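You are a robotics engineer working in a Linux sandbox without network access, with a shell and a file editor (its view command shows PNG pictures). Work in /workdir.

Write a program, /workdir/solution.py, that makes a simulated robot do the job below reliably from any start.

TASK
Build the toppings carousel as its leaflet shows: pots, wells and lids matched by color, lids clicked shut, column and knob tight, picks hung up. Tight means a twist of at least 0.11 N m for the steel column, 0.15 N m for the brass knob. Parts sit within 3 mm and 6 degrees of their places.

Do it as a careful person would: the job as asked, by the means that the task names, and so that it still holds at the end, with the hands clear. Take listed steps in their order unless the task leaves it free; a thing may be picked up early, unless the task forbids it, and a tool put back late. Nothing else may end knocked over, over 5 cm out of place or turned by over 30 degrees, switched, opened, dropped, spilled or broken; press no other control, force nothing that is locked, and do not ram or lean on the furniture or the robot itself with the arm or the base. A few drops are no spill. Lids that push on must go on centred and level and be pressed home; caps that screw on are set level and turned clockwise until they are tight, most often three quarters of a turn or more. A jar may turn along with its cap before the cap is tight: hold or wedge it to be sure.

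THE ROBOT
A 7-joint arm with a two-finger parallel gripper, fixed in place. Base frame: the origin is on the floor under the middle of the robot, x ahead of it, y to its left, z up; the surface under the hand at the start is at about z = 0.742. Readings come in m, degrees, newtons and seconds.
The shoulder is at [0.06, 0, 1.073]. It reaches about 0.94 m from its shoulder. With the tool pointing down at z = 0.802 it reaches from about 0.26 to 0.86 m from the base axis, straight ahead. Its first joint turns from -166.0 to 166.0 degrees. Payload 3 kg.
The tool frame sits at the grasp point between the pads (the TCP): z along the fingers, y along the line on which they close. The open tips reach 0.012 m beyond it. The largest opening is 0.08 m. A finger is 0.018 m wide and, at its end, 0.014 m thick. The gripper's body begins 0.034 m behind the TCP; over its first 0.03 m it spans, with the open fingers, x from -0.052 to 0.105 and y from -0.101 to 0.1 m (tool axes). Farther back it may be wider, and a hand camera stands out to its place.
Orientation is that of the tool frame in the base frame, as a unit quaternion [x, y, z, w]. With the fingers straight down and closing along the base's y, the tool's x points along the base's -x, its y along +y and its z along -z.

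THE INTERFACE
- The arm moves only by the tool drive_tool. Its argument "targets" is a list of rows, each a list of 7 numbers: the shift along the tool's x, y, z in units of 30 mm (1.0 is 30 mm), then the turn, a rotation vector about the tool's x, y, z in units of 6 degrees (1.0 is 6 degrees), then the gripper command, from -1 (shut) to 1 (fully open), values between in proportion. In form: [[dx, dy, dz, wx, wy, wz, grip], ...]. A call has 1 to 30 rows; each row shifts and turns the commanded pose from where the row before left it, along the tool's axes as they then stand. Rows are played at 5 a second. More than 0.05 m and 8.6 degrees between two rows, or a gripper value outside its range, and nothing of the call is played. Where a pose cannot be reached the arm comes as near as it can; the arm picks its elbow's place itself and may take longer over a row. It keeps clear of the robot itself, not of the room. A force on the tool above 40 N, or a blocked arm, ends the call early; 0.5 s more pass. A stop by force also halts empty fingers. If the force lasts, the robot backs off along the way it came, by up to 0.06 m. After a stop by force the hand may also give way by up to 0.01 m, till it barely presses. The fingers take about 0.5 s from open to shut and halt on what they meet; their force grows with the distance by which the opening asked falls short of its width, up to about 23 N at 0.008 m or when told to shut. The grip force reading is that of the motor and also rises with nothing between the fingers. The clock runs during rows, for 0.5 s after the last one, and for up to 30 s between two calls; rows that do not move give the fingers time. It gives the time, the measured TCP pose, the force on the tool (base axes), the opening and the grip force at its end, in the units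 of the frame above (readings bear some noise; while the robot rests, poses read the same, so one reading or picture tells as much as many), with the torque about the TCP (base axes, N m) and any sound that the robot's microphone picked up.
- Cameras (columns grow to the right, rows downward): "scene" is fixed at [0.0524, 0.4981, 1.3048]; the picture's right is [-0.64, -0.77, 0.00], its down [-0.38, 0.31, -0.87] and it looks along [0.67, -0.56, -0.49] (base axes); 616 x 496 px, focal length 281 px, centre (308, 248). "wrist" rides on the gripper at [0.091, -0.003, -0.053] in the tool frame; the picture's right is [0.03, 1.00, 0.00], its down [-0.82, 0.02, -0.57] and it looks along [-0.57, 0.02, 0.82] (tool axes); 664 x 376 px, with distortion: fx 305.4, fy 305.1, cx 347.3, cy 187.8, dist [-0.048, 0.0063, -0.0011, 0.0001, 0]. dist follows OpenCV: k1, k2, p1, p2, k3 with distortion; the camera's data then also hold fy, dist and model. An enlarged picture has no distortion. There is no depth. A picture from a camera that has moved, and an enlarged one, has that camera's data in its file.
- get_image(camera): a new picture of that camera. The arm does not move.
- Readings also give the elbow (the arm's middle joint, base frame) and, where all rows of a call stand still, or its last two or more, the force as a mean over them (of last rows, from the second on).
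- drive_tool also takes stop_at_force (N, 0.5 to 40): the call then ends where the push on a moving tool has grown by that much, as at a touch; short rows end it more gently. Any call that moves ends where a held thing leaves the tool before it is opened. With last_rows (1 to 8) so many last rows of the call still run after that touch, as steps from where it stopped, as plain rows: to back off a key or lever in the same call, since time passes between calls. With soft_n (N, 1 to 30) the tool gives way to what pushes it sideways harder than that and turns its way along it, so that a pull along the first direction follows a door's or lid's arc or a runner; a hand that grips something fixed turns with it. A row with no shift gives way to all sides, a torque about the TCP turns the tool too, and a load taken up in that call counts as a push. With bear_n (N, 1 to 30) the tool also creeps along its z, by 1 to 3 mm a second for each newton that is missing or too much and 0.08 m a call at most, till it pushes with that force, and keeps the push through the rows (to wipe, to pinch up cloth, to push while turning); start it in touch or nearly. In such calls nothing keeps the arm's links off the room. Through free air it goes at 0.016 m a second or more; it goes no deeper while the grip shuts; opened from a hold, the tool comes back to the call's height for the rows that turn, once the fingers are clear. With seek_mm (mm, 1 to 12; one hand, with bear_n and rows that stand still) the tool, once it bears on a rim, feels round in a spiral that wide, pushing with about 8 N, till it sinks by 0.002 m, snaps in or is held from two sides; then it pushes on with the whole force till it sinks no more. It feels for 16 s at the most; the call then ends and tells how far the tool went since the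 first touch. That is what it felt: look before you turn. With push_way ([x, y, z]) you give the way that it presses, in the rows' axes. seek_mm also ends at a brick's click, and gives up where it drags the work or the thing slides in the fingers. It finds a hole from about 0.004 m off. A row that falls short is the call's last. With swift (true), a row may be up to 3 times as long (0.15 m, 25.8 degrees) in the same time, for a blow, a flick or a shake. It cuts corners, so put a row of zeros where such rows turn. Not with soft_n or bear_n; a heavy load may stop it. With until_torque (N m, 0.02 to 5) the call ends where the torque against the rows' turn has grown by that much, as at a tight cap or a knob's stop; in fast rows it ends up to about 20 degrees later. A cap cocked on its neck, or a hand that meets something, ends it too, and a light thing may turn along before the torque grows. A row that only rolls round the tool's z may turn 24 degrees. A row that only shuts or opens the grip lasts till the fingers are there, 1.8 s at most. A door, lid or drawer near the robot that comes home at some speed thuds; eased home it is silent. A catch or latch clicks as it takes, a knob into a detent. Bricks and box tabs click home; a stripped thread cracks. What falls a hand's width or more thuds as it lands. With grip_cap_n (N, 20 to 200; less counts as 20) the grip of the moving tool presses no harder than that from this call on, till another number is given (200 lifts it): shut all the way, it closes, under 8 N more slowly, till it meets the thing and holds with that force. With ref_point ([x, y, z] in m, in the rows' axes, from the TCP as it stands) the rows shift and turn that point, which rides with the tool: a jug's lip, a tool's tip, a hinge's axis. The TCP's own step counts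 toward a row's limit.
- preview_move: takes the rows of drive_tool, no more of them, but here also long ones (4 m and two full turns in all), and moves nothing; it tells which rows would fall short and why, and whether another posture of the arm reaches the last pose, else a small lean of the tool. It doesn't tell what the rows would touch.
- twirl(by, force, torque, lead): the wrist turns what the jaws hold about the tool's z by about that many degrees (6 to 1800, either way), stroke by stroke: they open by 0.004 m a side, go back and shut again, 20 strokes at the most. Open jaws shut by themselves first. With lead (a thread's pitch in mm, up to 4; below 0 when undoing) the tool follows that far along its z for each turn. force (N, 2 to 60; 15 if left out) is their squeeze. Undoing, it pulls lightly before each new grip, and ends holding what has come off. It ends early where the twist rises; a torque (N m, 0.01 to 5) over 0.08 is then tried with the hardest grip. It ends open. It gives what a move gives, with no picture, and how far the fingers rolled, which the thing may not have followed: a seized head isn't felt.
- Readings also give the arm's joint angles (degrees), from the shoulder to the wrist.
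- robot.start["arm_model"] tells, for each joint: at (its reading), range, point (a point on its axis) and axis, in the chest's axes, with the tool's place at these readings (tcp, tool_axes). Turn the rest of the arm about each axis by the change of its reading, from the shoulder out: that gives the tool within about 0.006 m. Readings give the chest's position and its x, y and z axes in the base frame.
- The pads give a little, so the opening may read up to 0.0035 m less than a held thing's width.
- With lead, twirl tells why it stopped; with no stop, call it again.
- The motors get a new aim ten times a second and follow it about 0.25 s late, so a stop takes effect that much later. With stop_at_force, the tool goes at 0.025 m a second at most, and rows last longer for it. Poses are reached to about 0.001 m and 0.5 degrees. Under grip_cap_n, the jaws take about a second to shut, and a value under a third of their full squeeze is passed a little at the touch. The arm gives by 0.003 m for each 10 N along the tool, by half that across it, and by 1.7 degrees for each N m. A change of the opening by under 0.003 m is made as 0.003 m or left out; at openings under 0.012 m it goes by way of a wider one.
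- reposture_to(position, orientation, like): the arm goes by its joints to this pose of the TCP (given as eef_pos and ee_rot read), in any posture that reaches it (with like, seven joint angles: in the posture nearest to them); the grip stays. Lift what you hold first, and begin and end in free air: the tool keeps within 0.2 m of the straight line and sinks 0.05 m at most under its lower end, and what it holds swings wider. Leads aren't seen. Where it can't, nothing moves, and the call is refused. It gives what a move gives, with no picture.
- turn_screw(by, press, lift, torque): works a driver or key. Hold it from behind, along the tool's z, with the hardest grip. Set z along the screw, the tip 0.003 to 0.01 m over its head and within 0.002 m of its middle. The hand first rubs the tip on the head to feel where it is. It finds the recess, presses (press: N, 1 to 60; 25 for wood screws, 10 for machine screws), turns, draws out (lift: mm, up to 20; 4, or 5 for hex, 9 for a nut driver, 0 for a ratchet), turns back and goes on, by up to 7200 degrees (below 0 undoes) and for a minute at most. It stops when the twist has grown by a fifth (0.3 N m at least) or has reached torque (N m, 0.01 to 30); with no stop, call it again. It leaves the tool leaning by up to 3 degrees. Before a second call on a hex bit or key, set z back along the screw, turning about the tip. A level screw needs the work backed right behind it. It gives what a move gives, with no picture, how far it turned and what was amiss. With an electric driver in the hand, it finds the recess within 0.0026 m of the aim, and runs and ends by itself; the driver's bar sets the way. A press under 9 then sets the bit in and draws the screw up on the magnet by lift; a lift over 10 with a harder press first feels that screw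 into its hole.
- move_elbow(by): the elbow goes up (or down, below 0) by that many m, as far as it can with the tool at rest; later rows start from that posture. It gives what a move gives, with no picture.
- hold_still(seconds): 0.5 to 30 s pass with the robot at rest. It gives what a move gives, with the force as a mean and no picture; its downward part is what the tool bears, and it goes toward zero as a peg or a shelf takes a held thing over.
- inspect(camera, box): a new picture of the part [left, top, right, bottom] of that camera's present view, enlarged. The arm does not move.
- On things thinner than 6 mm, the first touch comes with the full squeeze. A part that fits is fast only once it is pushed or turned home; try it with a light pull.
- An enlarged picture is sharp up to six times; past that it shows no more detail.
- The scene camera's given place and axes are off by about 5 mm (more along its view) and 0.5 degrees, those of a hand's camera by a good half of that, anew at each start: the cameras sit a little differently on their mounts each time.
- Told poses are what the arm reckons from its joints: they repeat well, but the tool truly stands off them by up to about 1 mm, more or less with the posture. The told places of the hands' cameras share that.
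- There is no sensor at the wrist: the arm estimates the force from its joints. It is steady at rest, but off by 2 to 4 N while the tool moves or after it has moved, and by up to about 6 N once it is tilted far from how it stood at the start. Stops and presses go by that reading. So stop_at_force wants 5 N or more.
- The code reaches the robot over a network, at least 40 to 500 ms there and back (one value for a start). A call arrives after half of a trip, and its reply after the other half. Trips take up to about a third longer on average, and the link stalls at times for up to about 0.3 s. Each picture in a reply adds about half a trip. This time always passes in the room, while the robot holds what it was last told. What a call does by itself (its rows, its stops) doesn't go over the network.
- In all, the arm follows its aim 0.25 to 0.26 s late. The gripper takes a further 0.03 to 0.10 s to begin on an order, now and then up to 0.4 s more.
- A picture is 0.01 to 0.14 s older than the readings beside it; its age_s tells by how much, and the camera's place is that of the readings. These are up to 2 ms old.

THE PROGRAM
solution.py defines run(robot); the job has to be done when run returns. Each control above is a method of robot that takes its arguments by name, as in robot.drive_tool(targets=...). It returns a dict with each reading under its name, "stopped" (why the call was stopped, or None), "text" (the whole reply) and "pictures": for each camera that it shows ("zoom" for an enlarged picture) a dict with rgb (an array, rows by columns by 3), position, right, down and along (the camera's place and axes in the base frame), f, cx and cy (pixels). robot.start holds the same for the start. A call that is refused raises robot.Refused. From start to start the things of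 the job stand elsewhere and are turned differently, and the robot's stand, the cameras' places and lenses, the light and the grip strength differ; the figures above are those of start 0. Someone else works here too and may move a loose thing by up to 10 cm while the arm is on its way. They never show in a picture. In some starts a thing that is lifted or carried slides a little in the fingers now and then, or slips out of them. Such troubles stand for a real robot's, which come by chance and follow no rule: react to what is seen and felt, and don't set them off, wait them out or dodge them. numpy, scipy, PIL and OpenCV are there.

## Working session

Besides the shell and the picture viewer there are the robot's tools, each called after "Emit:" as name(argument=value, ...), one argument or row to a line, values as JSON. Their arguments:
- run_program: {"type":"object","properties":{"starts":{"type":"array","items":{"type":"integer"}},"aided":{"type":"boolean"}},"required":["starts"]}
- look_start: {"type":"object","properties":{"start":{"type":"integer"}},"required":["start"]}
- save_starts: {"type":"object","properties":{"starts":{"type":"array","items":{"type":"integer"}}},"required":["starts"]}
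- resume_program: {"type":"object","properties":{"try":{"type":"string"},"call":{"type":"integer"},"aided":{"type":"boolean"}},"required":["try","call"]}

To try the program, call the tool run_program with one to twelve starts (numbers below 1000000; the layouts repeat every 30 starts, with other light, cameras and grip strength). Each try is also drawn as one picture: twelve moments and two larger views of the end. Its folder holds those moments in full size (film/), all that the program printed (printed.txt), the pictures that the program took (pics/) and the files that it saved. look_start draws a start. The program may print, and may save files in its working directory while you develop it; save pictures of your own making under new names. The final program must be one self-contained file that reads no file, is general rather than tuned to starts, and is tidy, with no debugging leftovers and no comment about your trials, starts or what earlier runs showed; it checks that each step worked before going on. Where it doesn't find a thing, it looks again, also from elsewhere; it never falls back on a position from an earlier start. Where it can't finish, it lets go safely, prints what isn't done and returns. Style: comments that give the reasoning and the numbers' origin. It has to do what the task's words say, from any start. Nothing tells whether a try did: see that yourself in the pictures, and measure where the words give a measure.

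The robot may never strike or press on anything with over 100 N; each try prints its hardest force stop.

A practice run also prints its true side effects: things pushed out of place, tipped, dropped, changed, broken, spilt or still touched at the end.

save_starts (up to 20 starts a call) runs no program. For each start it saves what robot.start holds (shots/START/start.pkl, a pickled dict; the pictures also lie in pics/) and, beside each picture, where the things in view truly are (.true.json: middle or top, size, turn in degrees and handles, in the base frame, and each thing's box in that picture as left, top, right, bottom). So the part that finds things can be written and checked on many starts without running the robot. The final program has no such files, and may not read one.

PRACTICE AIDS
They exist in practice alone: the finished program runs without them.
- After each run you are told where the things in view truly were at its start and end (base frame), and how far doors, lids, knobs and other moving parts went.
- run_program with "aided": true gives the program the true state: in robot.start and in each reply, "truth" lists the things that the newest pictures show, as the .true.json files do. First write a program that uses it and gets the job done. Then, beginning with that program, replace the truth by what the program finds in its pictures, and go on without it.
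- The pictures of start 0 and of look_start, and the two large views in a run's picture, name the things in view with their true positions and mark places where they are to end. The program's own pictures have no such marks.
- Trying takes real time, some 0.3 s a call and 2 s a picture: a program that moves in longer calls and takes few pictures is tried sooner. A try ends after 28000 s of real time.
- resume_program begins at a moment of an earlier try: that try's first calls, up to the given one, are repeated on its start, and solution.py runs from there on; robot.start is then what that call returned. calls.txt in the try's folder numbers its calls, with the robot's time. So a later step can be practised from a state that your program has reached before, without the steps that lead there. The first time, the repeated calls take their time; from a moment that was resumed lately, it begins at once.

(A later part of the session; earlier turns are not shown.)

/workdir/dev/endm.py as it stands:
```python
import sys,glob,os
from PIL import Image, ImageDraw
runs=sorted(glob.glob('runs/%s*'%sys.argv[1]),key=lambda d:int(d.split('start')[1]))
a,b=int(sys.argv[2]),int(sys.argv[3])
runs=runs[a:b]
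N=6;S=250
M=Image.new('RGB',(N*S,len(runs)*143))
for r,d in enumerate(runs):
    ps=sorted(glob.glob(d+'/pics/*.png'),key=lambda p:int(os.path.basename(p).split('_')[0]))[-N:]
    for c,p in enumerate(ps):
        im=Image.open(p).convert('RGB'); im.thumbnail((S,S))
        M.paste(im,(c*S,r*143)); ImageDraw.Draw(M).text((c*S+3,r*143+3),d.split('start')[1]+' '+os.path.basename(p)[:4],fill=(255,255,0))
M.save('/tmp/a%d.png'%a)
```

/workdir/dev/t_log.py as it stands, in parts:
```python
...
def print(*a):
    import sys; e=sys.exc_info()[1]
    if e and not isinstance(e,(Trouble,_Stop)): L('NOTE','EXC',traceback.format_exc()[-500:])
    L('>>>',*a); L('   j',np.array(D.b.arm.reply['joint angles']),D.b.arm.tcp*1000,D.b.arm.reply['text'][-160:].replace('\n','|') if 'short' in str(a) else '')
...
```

Emit:
run_program(
  starts=[75024,76015,77006,78027,79018,80021,81009,82012,83003,84007,85016,86018],
)

```text
start 75024: the program ran to its end; ended at 1508 s after 824 calls; force stops 0; side effects: none; picture: runs/070_start75024/film.png
truly, at the start (base frame, m): carousel base middle [0.593, 0.197, 0.774], turned -39.0 degrees; brass ring middle [0.363, 0.029, 0.743], turned 125.0 degrees; bamboo turntable middle [0.747, 0.429, 0.754], turned -161.0 degrees; pick hanger middle [0.443, 0.104, 0.745], turned -100.0 degrees; red topping pot middle [0.438, 0.226, 0.763], turned 42.0 degrees; blue topping pot middle [0.5, 0.456, 0.763], turned 113.0 degrees; green topping pot middle [0.581, 0.3, 0.763], turned -154.0 degrees; yellow topping pot middle [0.351, 0.271, 0.763], turned -100.0 degrees; purple topping pot middle [0.484, 0.364, 0.763], turned -162.0 degrees; fruit pick middle [0.791, -0.085, 0.788], turned -16.0 degrees; fruit pick middle [0.778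, -0.132, 0.788], turned 154.0 degrees; fruit pick middle [0.766, -0.178, 0.788], turned 67.0 degrees; steel column middle [0.765, 0.047, 0.796], turned 117.0 degrees; brass knob middle [0.739, 0.2, 0.75], turned -38.0 degrees; red pot lid middle [0.527, -0.046, 0.744], turned -166.0 degrees; blue pot lid middle [0.444, -0.112, 0.744], turned -171.0 degrees
truly, at the end (base frame, m): bamboo turntable middle [0.592, 0.2, 0.784], turned 167.0 degrees; pick hanger middle [0.593, 0.199, 0.901], turned -127.0 degrees; red topping pot middle [0.607, 0.262, 0.8], turned -29.0 degrees; blue topping pot middle [0.537, 0.233, 0.8], turned 106.0 degrees; green topping pot middle [0.545, 0.159, 0.8], turned 163.0 degrees; yellow topping pot middle [0.617, 0.14, 0.8], turned -69.0 degrees; purple topping pot middle [0.657, 0.205, 0.8], turned -67.0 degrees; fruit pick middle [0.614, 0.208, 0.89], turned -10.0 degrees; fruit pick middle [0.573, 0.214, 0.89], turned 106.0 degrees; fruit pick middle [0.59, 0.175, 0.89], turned -132.0 degrees; steel column middle [0.593, 0.199, 0.861], turned 175.0 degrees; brass knob middle [0.593, 0.199, 0.922], turned 86.0 degrees; red pot lid middle [0.607, 0.262, 0.825], turned -111.0 degrees; blue pot lid middle [0.537, 0.233, 0.825], turned 1.0 degrees; green pot lid middle [0.545, 0.159, 0.825], turned 130.0 degrees; yellow pot lid middle [0.617, 0.14, 0.825], turned -80.0 degrees
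Mishap: it slipped out of the fingers.
The carousel is built.

start 76015: the program ran to its end; ended at 1376 s after 777 calls; force stops 0; side effects: none; picture: runs/070_start76015/film.png
truly, at the start (base frame, m): carousel base middle [0.65, 0.213, 0.778], turned 179.0 degrees; brass ring middle [0.755, -0.073, 0.747], turned 131.0 degrees; bamboo turntable middle [0.752, 0.548, 0.757], turned -79.0 degrees; pick hanger middle [0.577, 0.017, 0.749], turned -105.0 degrees; red topping pot middle [0.501, 0.446, 0.767], turned -101.0 degrees; blue topping pot middle [0.399, 0.335, 0.767], turned 100.0 degrees; green topping pot middle [0.548, 0.619, 0.767], turned 103.0 degrees; yellow topping pot middle [0.361, 0.444, 0.767], turned 179.0 degrees; purple topping pot middle [0.591, 0.433, 0.767], turned 94.0 degrees; fruit pick middle [0.78, 0.107, 0.791], turned -18.0 degrees; fruit pick middle [0.759, 0.065, 0.791], turned -7.0 degrees; fruit pick middle [0.739, 0.022, 0.791], turned -132.0 degrees; steel column middle [0.776, 0.233, 0.799], turned 79.0 degrees; brass knob middle [0.819, 0.258, 0.753], turned 146.0 degrees; red pot lid middle [0.552, 0.268, 0.748], turned 68.0 degrees; blue pot lid middle [0.901, -0.009, 0.748], turned -78.0 degrees
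truly, at the end (base frame, m): bamboo turntable middle [0.65, 0.209, 0.787], turned -136.0 degrees; pick hanger middle [0.651, 0.21, 0.901], turned -71.0 degrees; red topping pot middle [0.606, 0.255, 0.802], turned -176.0 degrees; blue topping pot middle [0.594, 0.183, 0.802], turned 85.0 degrees; green topping pot middle [0.658, 0.149, 0.802], turned 134.0 degrees; yellow topping pot middle [0.711, 0.199, 0.802], turned -100.0 degrees; purple topping pot middle [0.68, 0.266, 0.802], turned 138.0 degrees; fruit pick middle [0.656, 0.231, 0.891], turned -68.0 degrees; fruit pick middle [0.668, 0.194, 0.891], turned 79.0 degrees; fruit pick middle [0.629, 0.202, 0.891], turned -174.0 degrees; steel column middle [0.651, 0.21, 0.862], turned 55.0 degrees; brass knob middle [0.651, 0.21, 0.922], turned -106.0 degrees; red pot lid middle [0.606, 0.255, 0.827], turned 57.0 degrees; blue pot lid middle [0.594, 0.183, 0.827], turned -64.0 degrees; green pot lid middle [0.658, 0.149, 0.827], turned 100.0 degrees; yellow pot lid middle [0.711, 0.199, 0.827], turned 76.0 degrees
Mishap: the green lid is not where it was.
The carousel is built.

start 77006: the program ran to its end; ended at 1489 s after 783 calls; force stops 0; side effects: none; picture: runs/070_start77006/film.png
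truly, at the start (base frame, m): carousel base middle [0.716, 0.108, 0.772], turned 169.0 degrees; brass ring middle [0.497, 0.027, 0.742], turned -126.0 degrees; bamboo turntable middle [0.789, 0.331, 0.752], turned -51.0 degrees; pick hanger middle [0.513, 0.132, 0.744], turned 23.0 degrees; red topping pot middle [0.618, 0.292, 0.762], turned -73.0 degrees; blue topping pot middle [0.517, 0.224, 0.762], turned 56.0 degrees; green topping pot middle [0.568, 0.326, 0.762], turned 168.0 degrees; yellow topping pot middle [0.428, 0.192, 0.762], turned 169.0 degrees; purple topping pot middle [0.618, 0.439, 0.762], turned 64.0 degrees; fruit pick middle [0.809, -0.146, 0.786], turned 91.0 degrees; fruit pick middle [0.79, -0.188, 0.786], turned -174.0 degrees; fruit pick middle [0.772, -0.231, 0.786], turned -165.0 degrees; steel column middle [0.811, 0.11, 0.793], turned 78.0 degrees; brass knob middle [0.857, 0.158, 0.748], turned 13.0 degrees; red pot lid middle [0.445, -0.142, 0.743], turned 156.0 degrees; blue pot lid middle [0.699, -0.019, 0.743], turned -26.0 degrees
truly, at the end (base frame, m): bamboo turntable middle [0.716, 0.106, 0.781], turned -77.0 degrees; pick hanger middle [0.716, 0.108, 0.894], turned 20.0 degrees; red topping pot middle [0.657, 0.092, 0.797], turned -159.0 degrees; blue topping pot middle [0.71, 0.046, 0.797], turned 98.0 degrees; green topping pot middle [0.773, 0.083, 0.797], turned -68.0 degrees; yellow topping pot middle [0.756, 0.154, 0.797], turned -62.0 degrees; purple topping pot middle [0.684, 0.16, 0.797], turned 15.0 degrees; fruit pick middle [0.731, 0.125, 0.884], turned 127.0 degrees; fruit pick middle [0.693, 0.112, 0.884], turned 138.0 degrees; fruit pick middle [0.725, 0.085, 0.884], turned -16.0 degrees; steel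 column middle [0.716, 0.108, 0.855], turned -147.0 degrees; brass knob middle [0.716, 0.108, 0.914], turned 37.0 degrees; red pot lid middle [0.657, 0.092, 0.821], turned 80.0 degrees; blue pot lid middle [0.71, 0.046, 0.821], turned 66.0 degrees; green pot lid middle [0.773, 0.083, 0.821], turned 99.0 degrees; yellow pot lid middle [0.756, 0.154, 0.821], turned 45.0 degrees
The carousel is built.

start 78027: the program ran to its end; ended at 1542 s after 934 calls; force stops 0; side effects: none; picture: runs/070_start78027/film.png
truly, at the start (base frame, m): carousel base middle [0.662, 0.289, 0.774], turned 5.0 degrees; brass ring middle [0.535, 0.342, 0.746], turned 137.0 degrees; bamboo turntable middle [0.785, 0.475, 0.756], turned -105.0 degrees; pick hanger middle [0.645, 0.163, 0.748], turned 103.0 degrees; red topping pot middle [0.508, 0.526, 0.764], turned 25.0 degrees; blue topping pot middle [0.495, 0.405, 0.764], turned 158.0 degrees; green topping pot middle [0.563, 0.675, 0.764], turned 65.0 degrees; yellow topping pot middle [0.619, 0.564, 0.764], turned 176.0 degrees; purple topping pot middle [0.614, 0.42, 0.764], turned 48.0 degrees; fruit pick middle [0.758, 0.014, 0.786], turned -24.0 degrees; fruit pick middle [0.754, -0.028, 0.786], turned -69.0 degrees; fruit pick middle [0.751, -0.07, 0.786], turned -43.0 degrees; steel column middle [0.869, 0.281, 0.793], turned 54.0 degrees; brass knob middle [0.828, 0.267, 0.752], turned 138.0 degrees; red pot lid middle [0.485, -0.031, 0.747], turned -94.0 degrees; blue pot lid middle [0.619, 0.003, 0.747], turned 33.0 degrees
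truly, at the end (base frame, m): bamboo turntable middle [0.658, 0.276, 0.782], turned -156.0 degrees; pick hanger middle [0.66, 0.277, 0.885], turned 82.0 degrees; red topping pot middle [0.636, 0.328, 0.796], turned -45.0 degrees; blue topping pot middle [0.604, 0.271, 0.796], turned 177.0 degrees; green topping pot middle [0.647, 0.221, 0.796], turned 133.0 degrees; yellow topping pot middle [0.708, 0.248, 0.796], turned -120.0 degrees; purple topping pot middle [0.701, 0.314, 0.796], turned 37.0 degrees; fruit pick middle [0.652, 0.296, 0.876], turned -54.0 degrees; fruit pick middle [0.647, 0.26, 0.876], turned -96.0 degrees; fruit pick middle [0.681, 0.274, 0.876], turned -169.0 degrees; steel column middle [0.659, 0.276, 0.85], turned -56.0 degrees; brass knob middle [0.659, 0.276, 0.904], turned 179.0 degrees; red pot lid middle [0.636, 0.328, 0.818], turned 130.0 degrees; blue pot lid middle [0.604, 0.271, 0.818], turned 41.0 degrees; green pot lid middle [0.647, 0.221, 0.818], turned -50.0 degrees; yellow pot lid middle [0.708, 0.248, 0.818], turned 142.0 degrees
Mishap: the fingers lost the column.
The carousel is built.

start 79018: the program ran to its end; ended at 2014 s after 922 calls; force stops 0; side effects: none; picture: runs/070_start79018/film.png
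truly, at the start (base frame, m): carousel base middle [0.611, 0.283, 0.769], turned -91.0 degrees; brass ring middle [0.443, 0.3, 0.738], turned 15.0 degrees; bamboo turntable middle [0.744, 0.554, 0.749], turned -97.0 degrees; pick hanger middle [0.44, 0.177, 0.74], turned -91.0 degrees; red topping pot middle [0.394, 0.553, 0.758], turned 149.0 degrees; blue topping pot middle [0.566, 0.385, 0.758], turned 110.0 degrees; green topping pot middle [0.471, 0.547, 0.758], turned 129.0 degrees; yellow topping pot middle [0.453, 0.401, 0.758], turned -28.0 degrees; purple topping pot middle [0.554, 0.465, 0.758], turned -54.0 degrees; fruit pick middle [0.766, 0.155, 0.783], turned 66.0 degrees; fruit pick middle [0.798, 0.119, 0.783], turned -108.0 degrees; fruit pick middle [0.83, 0.084, 0.783], turned -71.0 degrees; steel column middle [0.723, 0.243, 0.79], turned 106.0 degrees; brass knob middle [0.698, 0.337, 0.744], turned -179.0 degrees; red pot lid middle [0.369, 0.046, 0.738], turned -13.0 degrees; blue pot lid middle [0.669, 0.017, 0.738], turned 20.0 degrees
truly, at the end (base frame, m): bamboo turntable middle [0.609, 0.283, 0.778], turned -168.0 degrees; pick hanger middle [0.611, 0.284, 0.895], turned -128.0 degrees; red topping pot middle [0.596, 0.345, 0.794], turned 171.0 degrees; blue topping pot middle [0.548, 0.289, 0.794], turned 55.0 degrees; green topping pot middle [0.584, 0.226, 0.794], turned 155.0 degrees; yellow topping pot middle [0.657, 0.24, 0.794], turned 53.0 degrees; purple topping pot middle [0.664, 0.316, 0.794], turned 6.0 degrees; fruit pick middle [0.592, 0.298, 0.885], turned 20.0 degrees; fruit pick middle [0.632, 0.292, 0.885], turned -95.0 degrees; fruit pick middle [0.608, 0.261, 0.885], turned 95.0 degrees; steel column middle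 [0.61, 0.283, 0.855], turned 128.0 degrees; brass knob middle [0.61, 0.283, 0.916], turned -6.0 degrees; red pot lid middle [0.596, 0.345, 0.819], turned 65.0 degrees; blue pot lid middle [0.548, 0.289, 0.819], turned -3.0 degrees; green pot lid middle [0.584, 0.226, 0.819], turned 74.0 degrees; yellow pot lid middle [0.657, 0.24, 0.819], turned -61.0 degrees
Mishap: it slipped out of the fingers.
Mishap: the red pot is not where it was.
Mishap: it slipped out of the fingers.
Mishap: the knob lies another way.
The carousel is built.

start 80021: the program ran to its end; ended at 1396 s after 799 calls; force stops 0; side effects: none; picture: runs/070_start80021/film.png
truly, at the start (base frame, m): carousel base middle [0.632, 0.227, 0.78], turned -88.0 degrees; brass ring middle [0.581, -0.054, 0.75], turned 152.0 degrees; bamboo turntable middle [0.719, 0.481, 0.76], turned -59.0 degrees; pick hanger middle [0.508, 0.226, 0.752], turned -1.0 degrees; red topping pot middle [0.493, 0.547, 0.769], turned -91.0 degrees; blue topping pot middle [0.38, 0.374, 0.769], turned 104.0 degrees; green topping pot middle [0.555, 0.382, 0.769], turned -77.0 degrees; yellow topping pot middle [0.585, 0.49, 0.769], turned -61.0 degrees; purple topping pot middle [0.476, 0.391, 0.769], turned 114.0 degrees; fruit pick middle [0.719, 0.07, 0.793], turned -56.0 degrees; fruit pick middle [0.718, 0.024, 0.793], turned -29.0 degrees; fruit pick middle [0.716, -0.021, 0.793], turned 108.0 degrees; steel column middle [0.735, 0.223, 0.8], turned 75.0 degrees; brass knob middle [0.763, 0.314, 0.756], turned -173.0 degrees; red pot lid middle [0.425, 0.166, 0.751], turned 63.0 degrees; blue pot lid middle [0.791, -0.081, 0.751], turned -167.0 degrees
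truly, at the end (base frame, m): carousel base middle [0.631, 0.227, 0.78], turned -89.0 degrees; bamboo turntable middle [0.631, 0.226, 0.788], turned -82.0 degrees; pick hanger middle [0.632, 0.227, 0.899], turned -44.0 degrees; red topping pot middle [0.571, 0.219, 0.803], turned -133.0 degrees; blue topping pot middle [0.619, 0.168, 0.803], turned 135.0 degrees; green topping pot middle [0.683, 0.198, 0.803], turned 36.0 degrees; yellow topping pot middle [0.674, 0.268, 0.803], turned 6.0 degrees; purple topping pot middle [0.604, 0.281, 0.803], turned -120.0 degrees; fruit pick middle [0.654, 0.222, 0.889], turned 44.0 degrees; fruit pick middle [0.625, 0.25, 0.889], turned 114.0 degrees; fruit pick middle [0.616, 0.211, 0.889], turned -121.0 degrees; steel column middle [0.631, 0.227, 0.861], turned -52.0 degrees; brass knob middle [0.631, 0.227, 0.919], turned -75.0 degrees; red pot lid middle [0.571, 0.219, 0.828], turned 17.0 degrees; blue pot lid middle [0.619, 0.168, 0.827], turned -172.0 degrees; green pot lid middle [0.683, 0.198, 0.827], turned 115.0 degrees
The carousel is built.

start 81009: the program ran to its end; ended at 1391 s after 811 calls; force stops 0; side effects: none; picture: runs/070_start81009/film.png
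truly, at the start (base frame, m): carousel base middle [0.543, 0.082, 0.771], turned -79.0 degrees; brass ring middle [0.736, -0.033, 0.744], turned 35.0 degrees; bamboo turntable middle [0.816, 0.274, 0.753], turned -19.0 degrees; pick hanger middle [0.565, -0.021, 0.746], turned -110.0 degrees; red topping pot middle [0.704, 0.345, 0.762], turned 55.0 degrees; blue topping pot middle [0.505, 0.231, 0.762], turned 96.0 degrees; green topping pot middle [0.555, 0.302, 0.762], turned -29.0 degrees; yellow topping pot middle [0.616, 0.437, 0.762], turned -180.0 degrees; purple topping pot middle [0.628, 0.253, 0.762], turned 160.0 degrees; fruit pick middle [0.818, -0.154, 0.784], turned 175.0 degrees; fruit pick middle [0.819, -0.196, 0.784], turned 73.0 degrees; fruit pick middle [0.82, -0.238, 0.784], turned -23.0 degrees; steel column middle [0.856, 0.119, 0.79], turned 67.0 degrees; brass knob middle [0.653, 0.076, 0.75], turned -87.0 degrees; red pot lid middle [0.645, -0.361, 0.744], turned 19.0 degrees; blue pot lid middle [0.588, -0.125, 0.744], turned -72.0 degrees
truly, at the end (base frame, m): bamboo turntable middle [0.541, 0.078, 0.779], turned -44.0 degrees; pick hanger middle [0.54, 0.079, 0.882], turned -25.0 degrees; red topping pot middle [0.501, 0.039, 0.793], turned -22.0 degrees; blue topping pot middle [0.566, 0.029, 0.793], turned -132.0 degrees; green topping pot middle [0.595, 0.089, 0.793], turned -15.0 degrees; yellow topping pot middle [0.547, 0.134, 0.793], turned -76.0 degrees; purple topping pot middle [0.489, 0.103, 0.793], turned 136.0 degrees; fruit pick middle [0.531, 0.059, 0.873], turned 167.0 degrees; fruit pick middle [0.528, 0.096, 0.873], turned 115.0 degrees; fruit pick middle [0.562, 0.081, 0.873], turned 121.0 degrees; steel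 column middle [0.54, 0.079, 0.847], turned -122.0 degrees; brass knob middle [0.54, 0.079, 0.9], turned -54.0 degrees; red pot lid middle [0.501, 0.039, 0.815], turned 73.0 degrees; blue pot lid middle [0.566, 0.029, 0.815], turned 1.0 degrees; green pot lid middle [0.595, 0.089, 0.815], turned -5.0 degrees; yellow pot lid middle [0.547, 0.134, 0.815], turned 110.0 degrees
The carousel is built.

start 82012: the program ran to its end; ended at 1746 s after 817 calls; force stops 0; side effects: none; picture: runs/070_start82012/film.png
truly, at the start (base frame, m): carousel base middle [0.376, -0.328, 0.775], turned 46.0 degrees; brass ring middle [0.255, -0.626, 0.746], turned -77.0 degrees; bamboo turntable middle [0.66, -0.404, 0.756], turned -64.0 degrees; pick hanger middle [0.351, -0.562, 0.748], turned -117.0 degrees; red topping pot middle [0.516, -0.098, 0.765], turned -60.0 degrees; blue topping pot middle [0.476, -0.214, 0.765], turned 44.0 degrees; green topping pot middle [0.598, -0.26, 0.765], turned -38.0 degrees; yellow topping pot middle [0.497, -0.292, 0.765], turned -48.0 degrees; purple topping pot middle [0.404, -0.16, 0.765], turned 47.0 degrees; fruit pick middle [0.404, -0.66, 0.788], turned -69.0 degrees; fruit pick middle [0.363, -0.676, 0.788], turned -63.0 degrees; fruit pick middle [0.322, -0.691, 0.788], turned -158.0 degrees; steel column middle [0.552, -0.581, 0.794], turned 43.0 degrees; brass knob middle [0.442, -0.48, 0.752], turned 163.0 degrees; red pot lid middle [0.46, -0.567, 0.746], turned -21.0 degrees; blue pot lid middle [0.24, -0.264, 0.746], turned 83.0 degrees
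truly, at the end (base frame, m): bamboo turntable middle [0.376, -0.33, 0.783], turned -83.0 degrees; pick hanger middle [0.376, -0.329, 0.89], turned -86.0 degrees; red topping pot middle [0.319, -0.337, 0.798], turned 15.0 degrees; blue topping pot middle [0.364, -0.386, 0.798], turned 69.0 degrees; green topping pot middle [0.426, -0.358, 0.798], turned 47.0 degrees; yellow topping pot middle [0.418, -0.29, 0.798], turned 62.0 degrees; purple topping pot middle [0.351, -0.277, 0.798], turned 35.0 degrees; fruit pick middle [0.385, -0.31, 0.881], turned 32.0 degrees; fruit pick middle [0.355, -0.331, 0.881], turned -96.0 degrees; fruit pick middle [0.388, -0.347, 0.881], turned 160.0 degrees; steel column middle [0.376, -0.329, 0.854], turned -92.0 degrees; brass knob middle [0.376, -0.329, 0.91], turned -77.0 degrees; red pot lid middle [0.319, -0.337, 0.821], turned -2.0 degrees; blue pot lid middle [0.364, -0.386, 0.821], turned -115.0 degrees; green pot lid middle [0.426, -0.358, 0.821], turned 103.0 degrees; yellow pot lid middle [0.418, -0.29, 0.821], turned 110.0 degrees
Mishap: the blue lid met no seat.
The carousel is built.

start 83003: the program ran to its end; ended at 1428 s after 836 calls; force stops 0; side effects: none; picture: runs/070_start83003/film.png
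truly, at the start (base frame, m): carousel base middle [0.6, 0.191, 0.775], turned -99.0 degrees; brass ring middle [0.752, 0.061, 0.745], turned 27.0 degrees; bamboo turntable middle [0.79, 0.471, 0.755], turned -53.0 degrees; pick hanger middle [0.455, 0.12, 0.747], turned -161.0 degrees; red topping pot middle [0.651, 0.466, 0.764], turned 6.0 degrees; blue topping pot middle [0.616, 0.309, 0.764], turned -90.0 degrees; green topping pot middle [0.517, 0.366, 0.764], turned 167.0 degrees; yellow topping pot middle [0.385, 0.521, 0.764], turned 7.0 degrees; purple topping pot middle [0.489, 0.479, 0.764], turned 32.0 degrees; fruit pick middle [0.773, -0.017, 0.788], turned 114.0 degrees; fruit pick middle [0.765, -0.062, 0.788], turned -63.0 degrees; fruit pick middle [0.757, -0.107, 0.788], turned 57.0 degrees; steel column middle [0.748, 0.157, 0.795], turned 124.0 degrees; brass knob middle [0.772, 0.224, 0.751], turned -51.0 degrees; red pot lid middle [0.585, -0.139, 0.746], turned -113.0 degrees; blue pot lid middle [0.842, 0.149, 0.746], turned 45.0 degrees
truly, at the end (base frame, m): bamboo turntable middle [0.601, 0.189, 0.783], turned -99.0 degrees; pick hanger middle [0.601, 0.191, 0.894], turned -148.0 degrees; red topping pot middle [0.542, 0.199, 0.799], turned 0.0 degrees; blue topping pot middle [0.573, 0.137, 0.799], turned 57.0 degrees; green topping pot middle [0.643, 0.146, 0.799], turned -72.0 degrees; yellow topping pot middle [0.654, 0.217, 0.799], turned 0.0 degrees; purple topping pot middle [0.591, 0.25, 0.799], turned 137.0 degrees; fruit pick middle [0.591, 0.171, 0.884], turned 21.0 degrees; fruit pick middle [0.624, 0.192, 0.884], turned -147.0 degrees; fruit pick middle [0.589, 0.211, 0.884], turned 18.0 degrees; steel column middle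 [0.601, 0.19, 0.856], turned 166.0 degrees; brass knob middle [0.601, 0.19, 0.914], turned -106.0 degrees; red pot lid middle [0.542, 0.199, 0.822], turned -52.0 degrees; blue pot lid middle [0.573, 0.137, 0.822], turned 40.0 degrees; green pot lid middle [0.643, 0.146, 0.822], turned -75.0 degrees; yellow pot lid middle [0.654, 0.217, 0.822], turned 75.0 degrees
Mishap: it slipped out of the fingers.
Mishap: it slipped out of the fingers.
The carousel is built.

start 84007: the program ran to its end; ended at 1375 s after 765 calls; force stops 0; side effects: none; picture: runs/070_start84007/film.png
truly, at the start (base frame, m): carousel base middle [0.568, 0.118, 0.773], turned 6.0 degrees; brass ring middle [0.336, -0.003, 0.745], turned 87.0 degrees; bamboo turntable middle [0.696, 0.43, 0.755], turned -53.0 degrees; pick hanger middle [0.413, 0.086, 0.747], turned 175.0 degrees; red topping pot middle [0.465, 0.472, 0.763], turned 144.0 degrees; blue topping pot middle [0.518, 0.443, 0.763], turned 153.0 degrees; green topping pot middle [0.344, 0.312, 0.763], turned -150.0 degrees; yellow topping pot middle [0.562, 0.288, 0.763], turned -72.0 degrees; purple topping pot middle [0.428, 0.286, 0.763], turned -99.0 degrees; fruit pick middle [0.729, 0.002, 0.786], turned -145.0 degrees; fruit pick middle [0.743, -0.039, 0.786], turned -13.0 degrees; fruit pick middle [0.757, -0.08, 0.786], turned -137.0 degrees; steel column middle [0.713, 0.093, 0.793], turned 123.0 degrees; brass knob middle [0.711, 0.252, 0.751], turned 134.0 degrees; red pot lid middle [0.632, -0.078, 0.745], turned 64.0 degrees; blue pot lid middle [0.762, -0.177, 0.745], turned 112.0 degrees
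truly, at the end (base frame, m): bamboo turntable middle [0.568, 0.116, 0.782], turned -74.0 degrees; pick hanger middle [0.568, 0.117, 0.888], turned 167.0 degrees; red topping pot middle [0.513, 0.101, 0.796], turned 72.0 degrees; blue topping pot middle [0.565, 0.059, 0.796], turned -143.0 degrees; green topping pot middle [0.621, 0.097, 0.796], turned -60.0 degrees; yellow topping pot middle [0.604, 0.162, 0.796], turned -41.0 degrees; fruit pick middle [0.583, 0.103, 0.879], turned -175.0 degrees; fruit pick middle [0.546, 0.11, 0.879], turned -51.0 degrees; fruit pick middle [0.573, 0.137, 0.879], turned 1.0 degrees; steel column middle [0.568, 0.117, 0.852], turned 128.0 degrees; brass knob middle [0.568, 0.117, 0.907], turned 77.0 degrees; red pot lid middle [0.513, 0.101, 0.819], turned 80.0 degrees; blue pot lid middle [0.565, 0.059, 0.819], turned 115.0 degrees; green pot lid middle [0.621, 0.097, 0.819], turned -6.0 degrees; yellow pot lid middle [0.604, 0.162, 0.819], turned 33.0 degrees; purple pot lid middle [0.535, 0.165, 0.819], turned -45.0 degrees
Mishap: the first pick is not where it was.
The carousel is built.

start 85016: the program ran to its end; ended at 1685 s after 841 calls; force stops 0; side effects: none; picture: runs/070_start85016/film.png
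truly, at the start (base frame, m): carousel base middle [0.716, 0.108, 0.772], turned 169.0 degrees; brass ring middle [0.497, 0.027, 0.742], turned -126.0 degrees; bamboo turntable middle [0.789, 0.331, 0.752], turned -51.0 degrees; pick hanger middle [0.513, 0.132, 0.744], turned 23.0 degrees; red topping pot middle [0.618, 0.292, 0.762], turned -73.0 degrees; blue topping pot middle [0.517, 0.224, 0.762], turned 56.0 degrees; green topping pot middle [0.568, 0.326, 0.762], turned 168.0 degrees; yellow topping pot middle [0.428, 0.192, 0.762], turned 169.0 degrees; purple topping pot middle [0.618, 0.439, 0.762], turned 64.0 degrees; fruit pick middle [0.809, -0.146, 0.786], turned 91.0 degrees; fruit pick middle [0.79, -0.188, 0.786], turned -174.0 degrees; fruit pick middle [0.772, -0.231, 0.786], turned -165.0 degrees; steel column middle [0.811, 0.11, 0.793], turned 78.0 degrees; brass knob middle [0.857, 0.158, 0.748], turned 13.0 degrees; red pot lid middle [0.445, -0.142, 0.743], turned 156.0 degrees; blue pot lid middle [0.699, -0.019, 0.743], turned -26.0 degrees
truly, at the end (base frame, m): bamboo turntable middle [0.718, 0.11, 0.781], turned -63.0 degrees; pick hanger middle [0.718, 0.11, 0.894], turned 33.0 degrees; red topping pot middle [0.664, 0.083, 0.797], turned -149.0 degrees; blue topping pot middle [0.727, 0.051, 0.797], turned 109.0 degrees; green topping pot middle [0.778, 0.101, 0.797], turned -80.0 degrees; yellow topping pot middle [0.745, 0.166, 0.797], turned -67.0 degrees; purple topping pot middle [0.674, 0.153, 0.797], turned 45.0 degrees; fruit pick middle [0.731, 0.091, 0.884], turned -162.0 degrees; fruit pick middle [0.728, 0.129, 0.884], turned 159.0 degrees; fruit pick middle [0.695, 0.109, 0.884], turned 158.0 degrees; steel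 column middle [0.718, 0.111, 0.855], turned -92.0 degrees; brass knob middle [0.718, 0.111, 0.914], turned -36.0 degrees; red pot lid middle [0.664, 0.083, 0.821], turned -171.0 degrees; blue pot lid middle [0.727, 0.051, 0.821], turned -80.0 degrees; green pot lid middle [0.778, 0.101, 0.821], turned 76.0 degrees; yellow pot lid middle [0.746, 0.166, 0.821], turned 178.0 degrees
Mishap: the ring is not where it was.
The carousel is built.

start 86018: the program ran to its end; ended at 1309 s after 770 calls; force stops 0; side effects: none; picture: runs/070_start86018/film.png
truly, at the start (base frame, m): carousel base middle [0.338, 0.403, 0.772], turned -128.0 degrees; brass ring middle [0.7, 0.401, 0.744], turned 38.0 degrees; bamboo turntable middle [0.262, 0.817, 0.754], turned -131.0 degrees; pick hanger middle [0.635, 0.313, 0.746], turned 66.0 degrees; red topping pot middle [0.276, 0.608, 0.762], turned 51.0 degrees; blue topping pot middle [0.146, 0.627, 0.762], turned 43.0 degrees; green topping pot middle [0.053, 0.474, 0.762], turned -143.0 degrees; yellow topping pot middle [0.087, 0.704, 0.762], turned -159.0 degrees; purple topping pot middle [0.264, 0.541, 0.762], turned 151.0 degrees; fruit pick middle [0.582, 0.549, 0.785], turned 0.0 degrees; fruit pick middle [0.61, 0.516, 0.785], turned 19.0 degrees; fruit pick middle [0.638, 0.483, 0.785], turned -93.0 degrees; steel column middle [0.523, 0.626, 0.791], turned 175.0 degrees; brass knob middle [0.379, 0.58, 0.75], turned 91.0 degrees; red pot lid middle [0.508, 0.324, 0.745], turned -79.0 degrees; blue pot lid middle [0.333, 0.271, 0.745], turned 20.0 degrees
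truly, at the end (base frame, m): bamboo turntable middle [0.338, 0.401, 0.78], turned -114.0 degrees; pick hanger middle [0.339, 0.403, 0.885], turned 85.0 degrees; red topping pot middle [0.287, 0.425, 0.795], turned -18.0 degrees; yellow topping pot middle [0.395, 0.415, 0.795], turned -96.0 degrees; purple topping pot middle [0.344, 0.458, 0.795], turned 173.0 degrees; fruit pick middle [0.326, 0.385, 0.876], turned -65.0 degrees; fruit pick middle [0.361, 0.401, 0.876], turned 124.0 degrees; fruit pick middle [0.331, 0.422, 0.876], turned -150.0 degrees; steel column middle [0.339, 0.403, 0.849], turned 14.0 degrees; brass knob middle [0.339, 0.403, 0.904], turned -19.0 degrees; red pot lid middle [0.287, 0.425, 0.817], turned 139.0 degrees; green pot lid middle [0.366, 0.353, 0.817], turned -24.0 degrees; yellow pot lid middle [0.395, 0.415, 0.817], turned 133.0 degrees; purple pot lid middle [0.344, 0.458, 0.817], turned 178.0 degrees; pick block middle [0.61, 0.516, 0.765], turned -50.0 degrees
The carousel is built.
```

```bash
cd /workdir && cmp solution.py old/v10/solution.py && echo same && python3 dev/lint.py solution.py; python3 -c "import solution; print('imports')"; wc solution.py; python3 dev/endm.py 070_ 0 12; ls -la /tmp/a0.png
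```

```text
same
unused globals ['run']
unread attrs set()
long []
imports
  2037  12721 103095 solution.py
-rw-r--r-- 1 agent agent 3195653 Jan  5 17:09 /tmp/a0.png
```

```bash
cd /workdir && ls -d */070_* 2>/dev/null; for d in $(ls -d */070_* 2>/dev/null); do echo "== $d"; cat $d/printed.txt | tail -15; done
```

```text
runs/070_start75024
runs/070_start76015
runs/070_start77006
runs/070_start78027
runs/070_start79018
runs/070_start80021
runs/070_start81009
runs/070_start82012
runs/070_start83003
runs/070_start84007
runs/070_start85016
runs/070_start86018
== runs/070_start75024
Mishap: it slipped out of the fingers.
The carousel is built.
== runs/070_start76015
Mishap: the green lid is not where it was.
The carousel is built.
== runs/070_start77006
The carousel is built.
== runs/070_start78027
Mishap: the fingers lost the column.
The carousel is built.
== runs/070_start79018
Mishap: it slipped out of the fingers.
Mishap: the red pot is not where it was.
Mishap: it slipped out of the fingers.
Mishap: the knob lies another way.
The carousel is built.
== runs/070_start80021
The carousel is built.
== runs/070_start81009
The carousel is built.
== runs/070_start82012
Mishap: the blue lid met no seat.
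The carousel is built.
== runs/070_start83003
Mishap: it slipped out of the fingers.
Mishap: it slipped out of the fingers.
The carousel is built.
== runs/070_start84007
Mishap: the first pick is not where it was.
The carousel is built.
== runs/070_start85016
Mishap: the ring is not where it was.
The carousel is built.
== runs/070_start86018
The carousel is built.
```

View /tmp/a0.png

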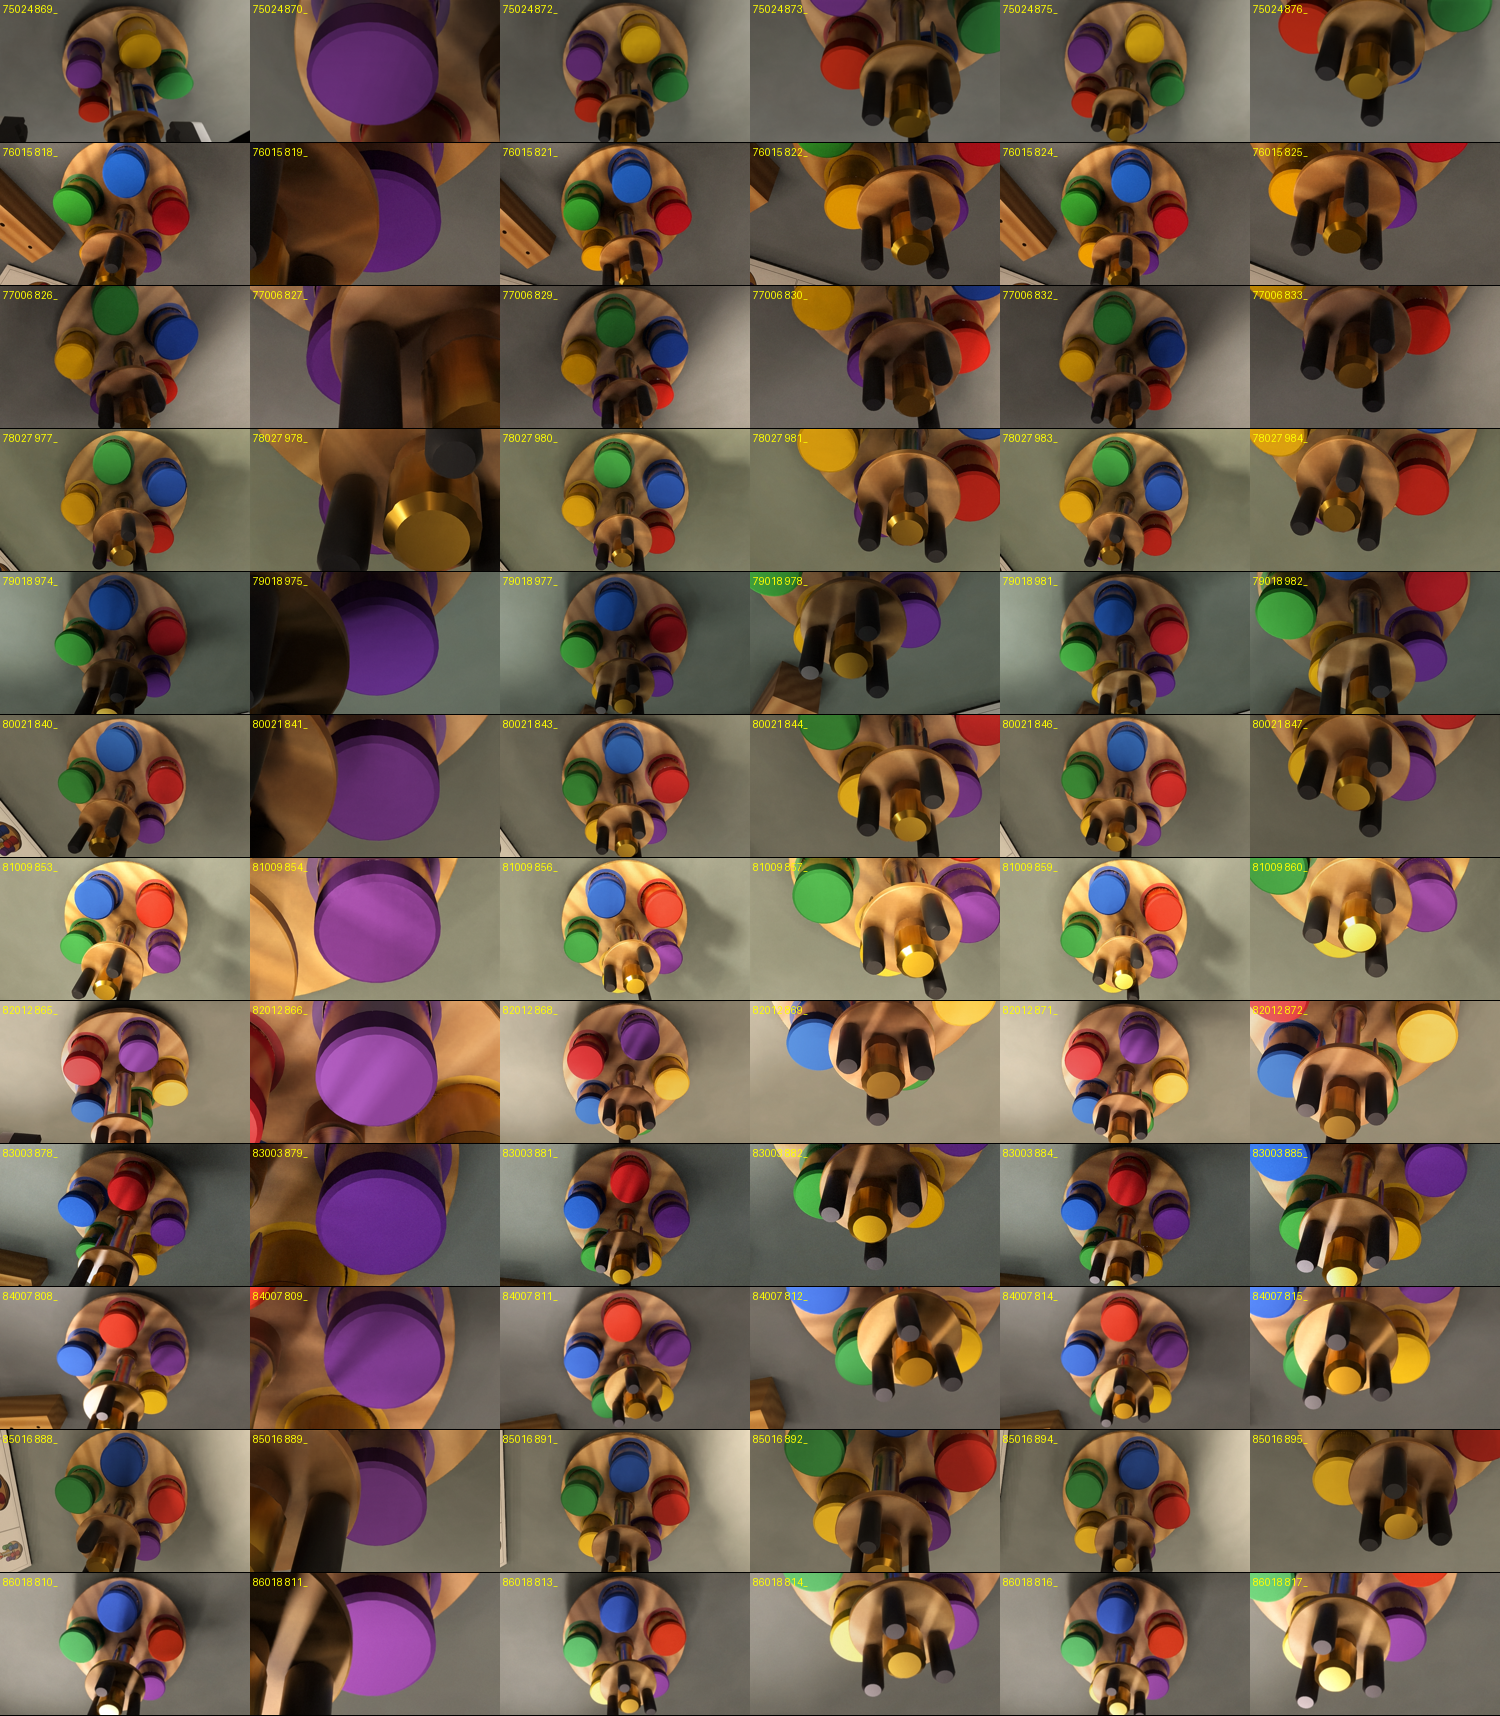

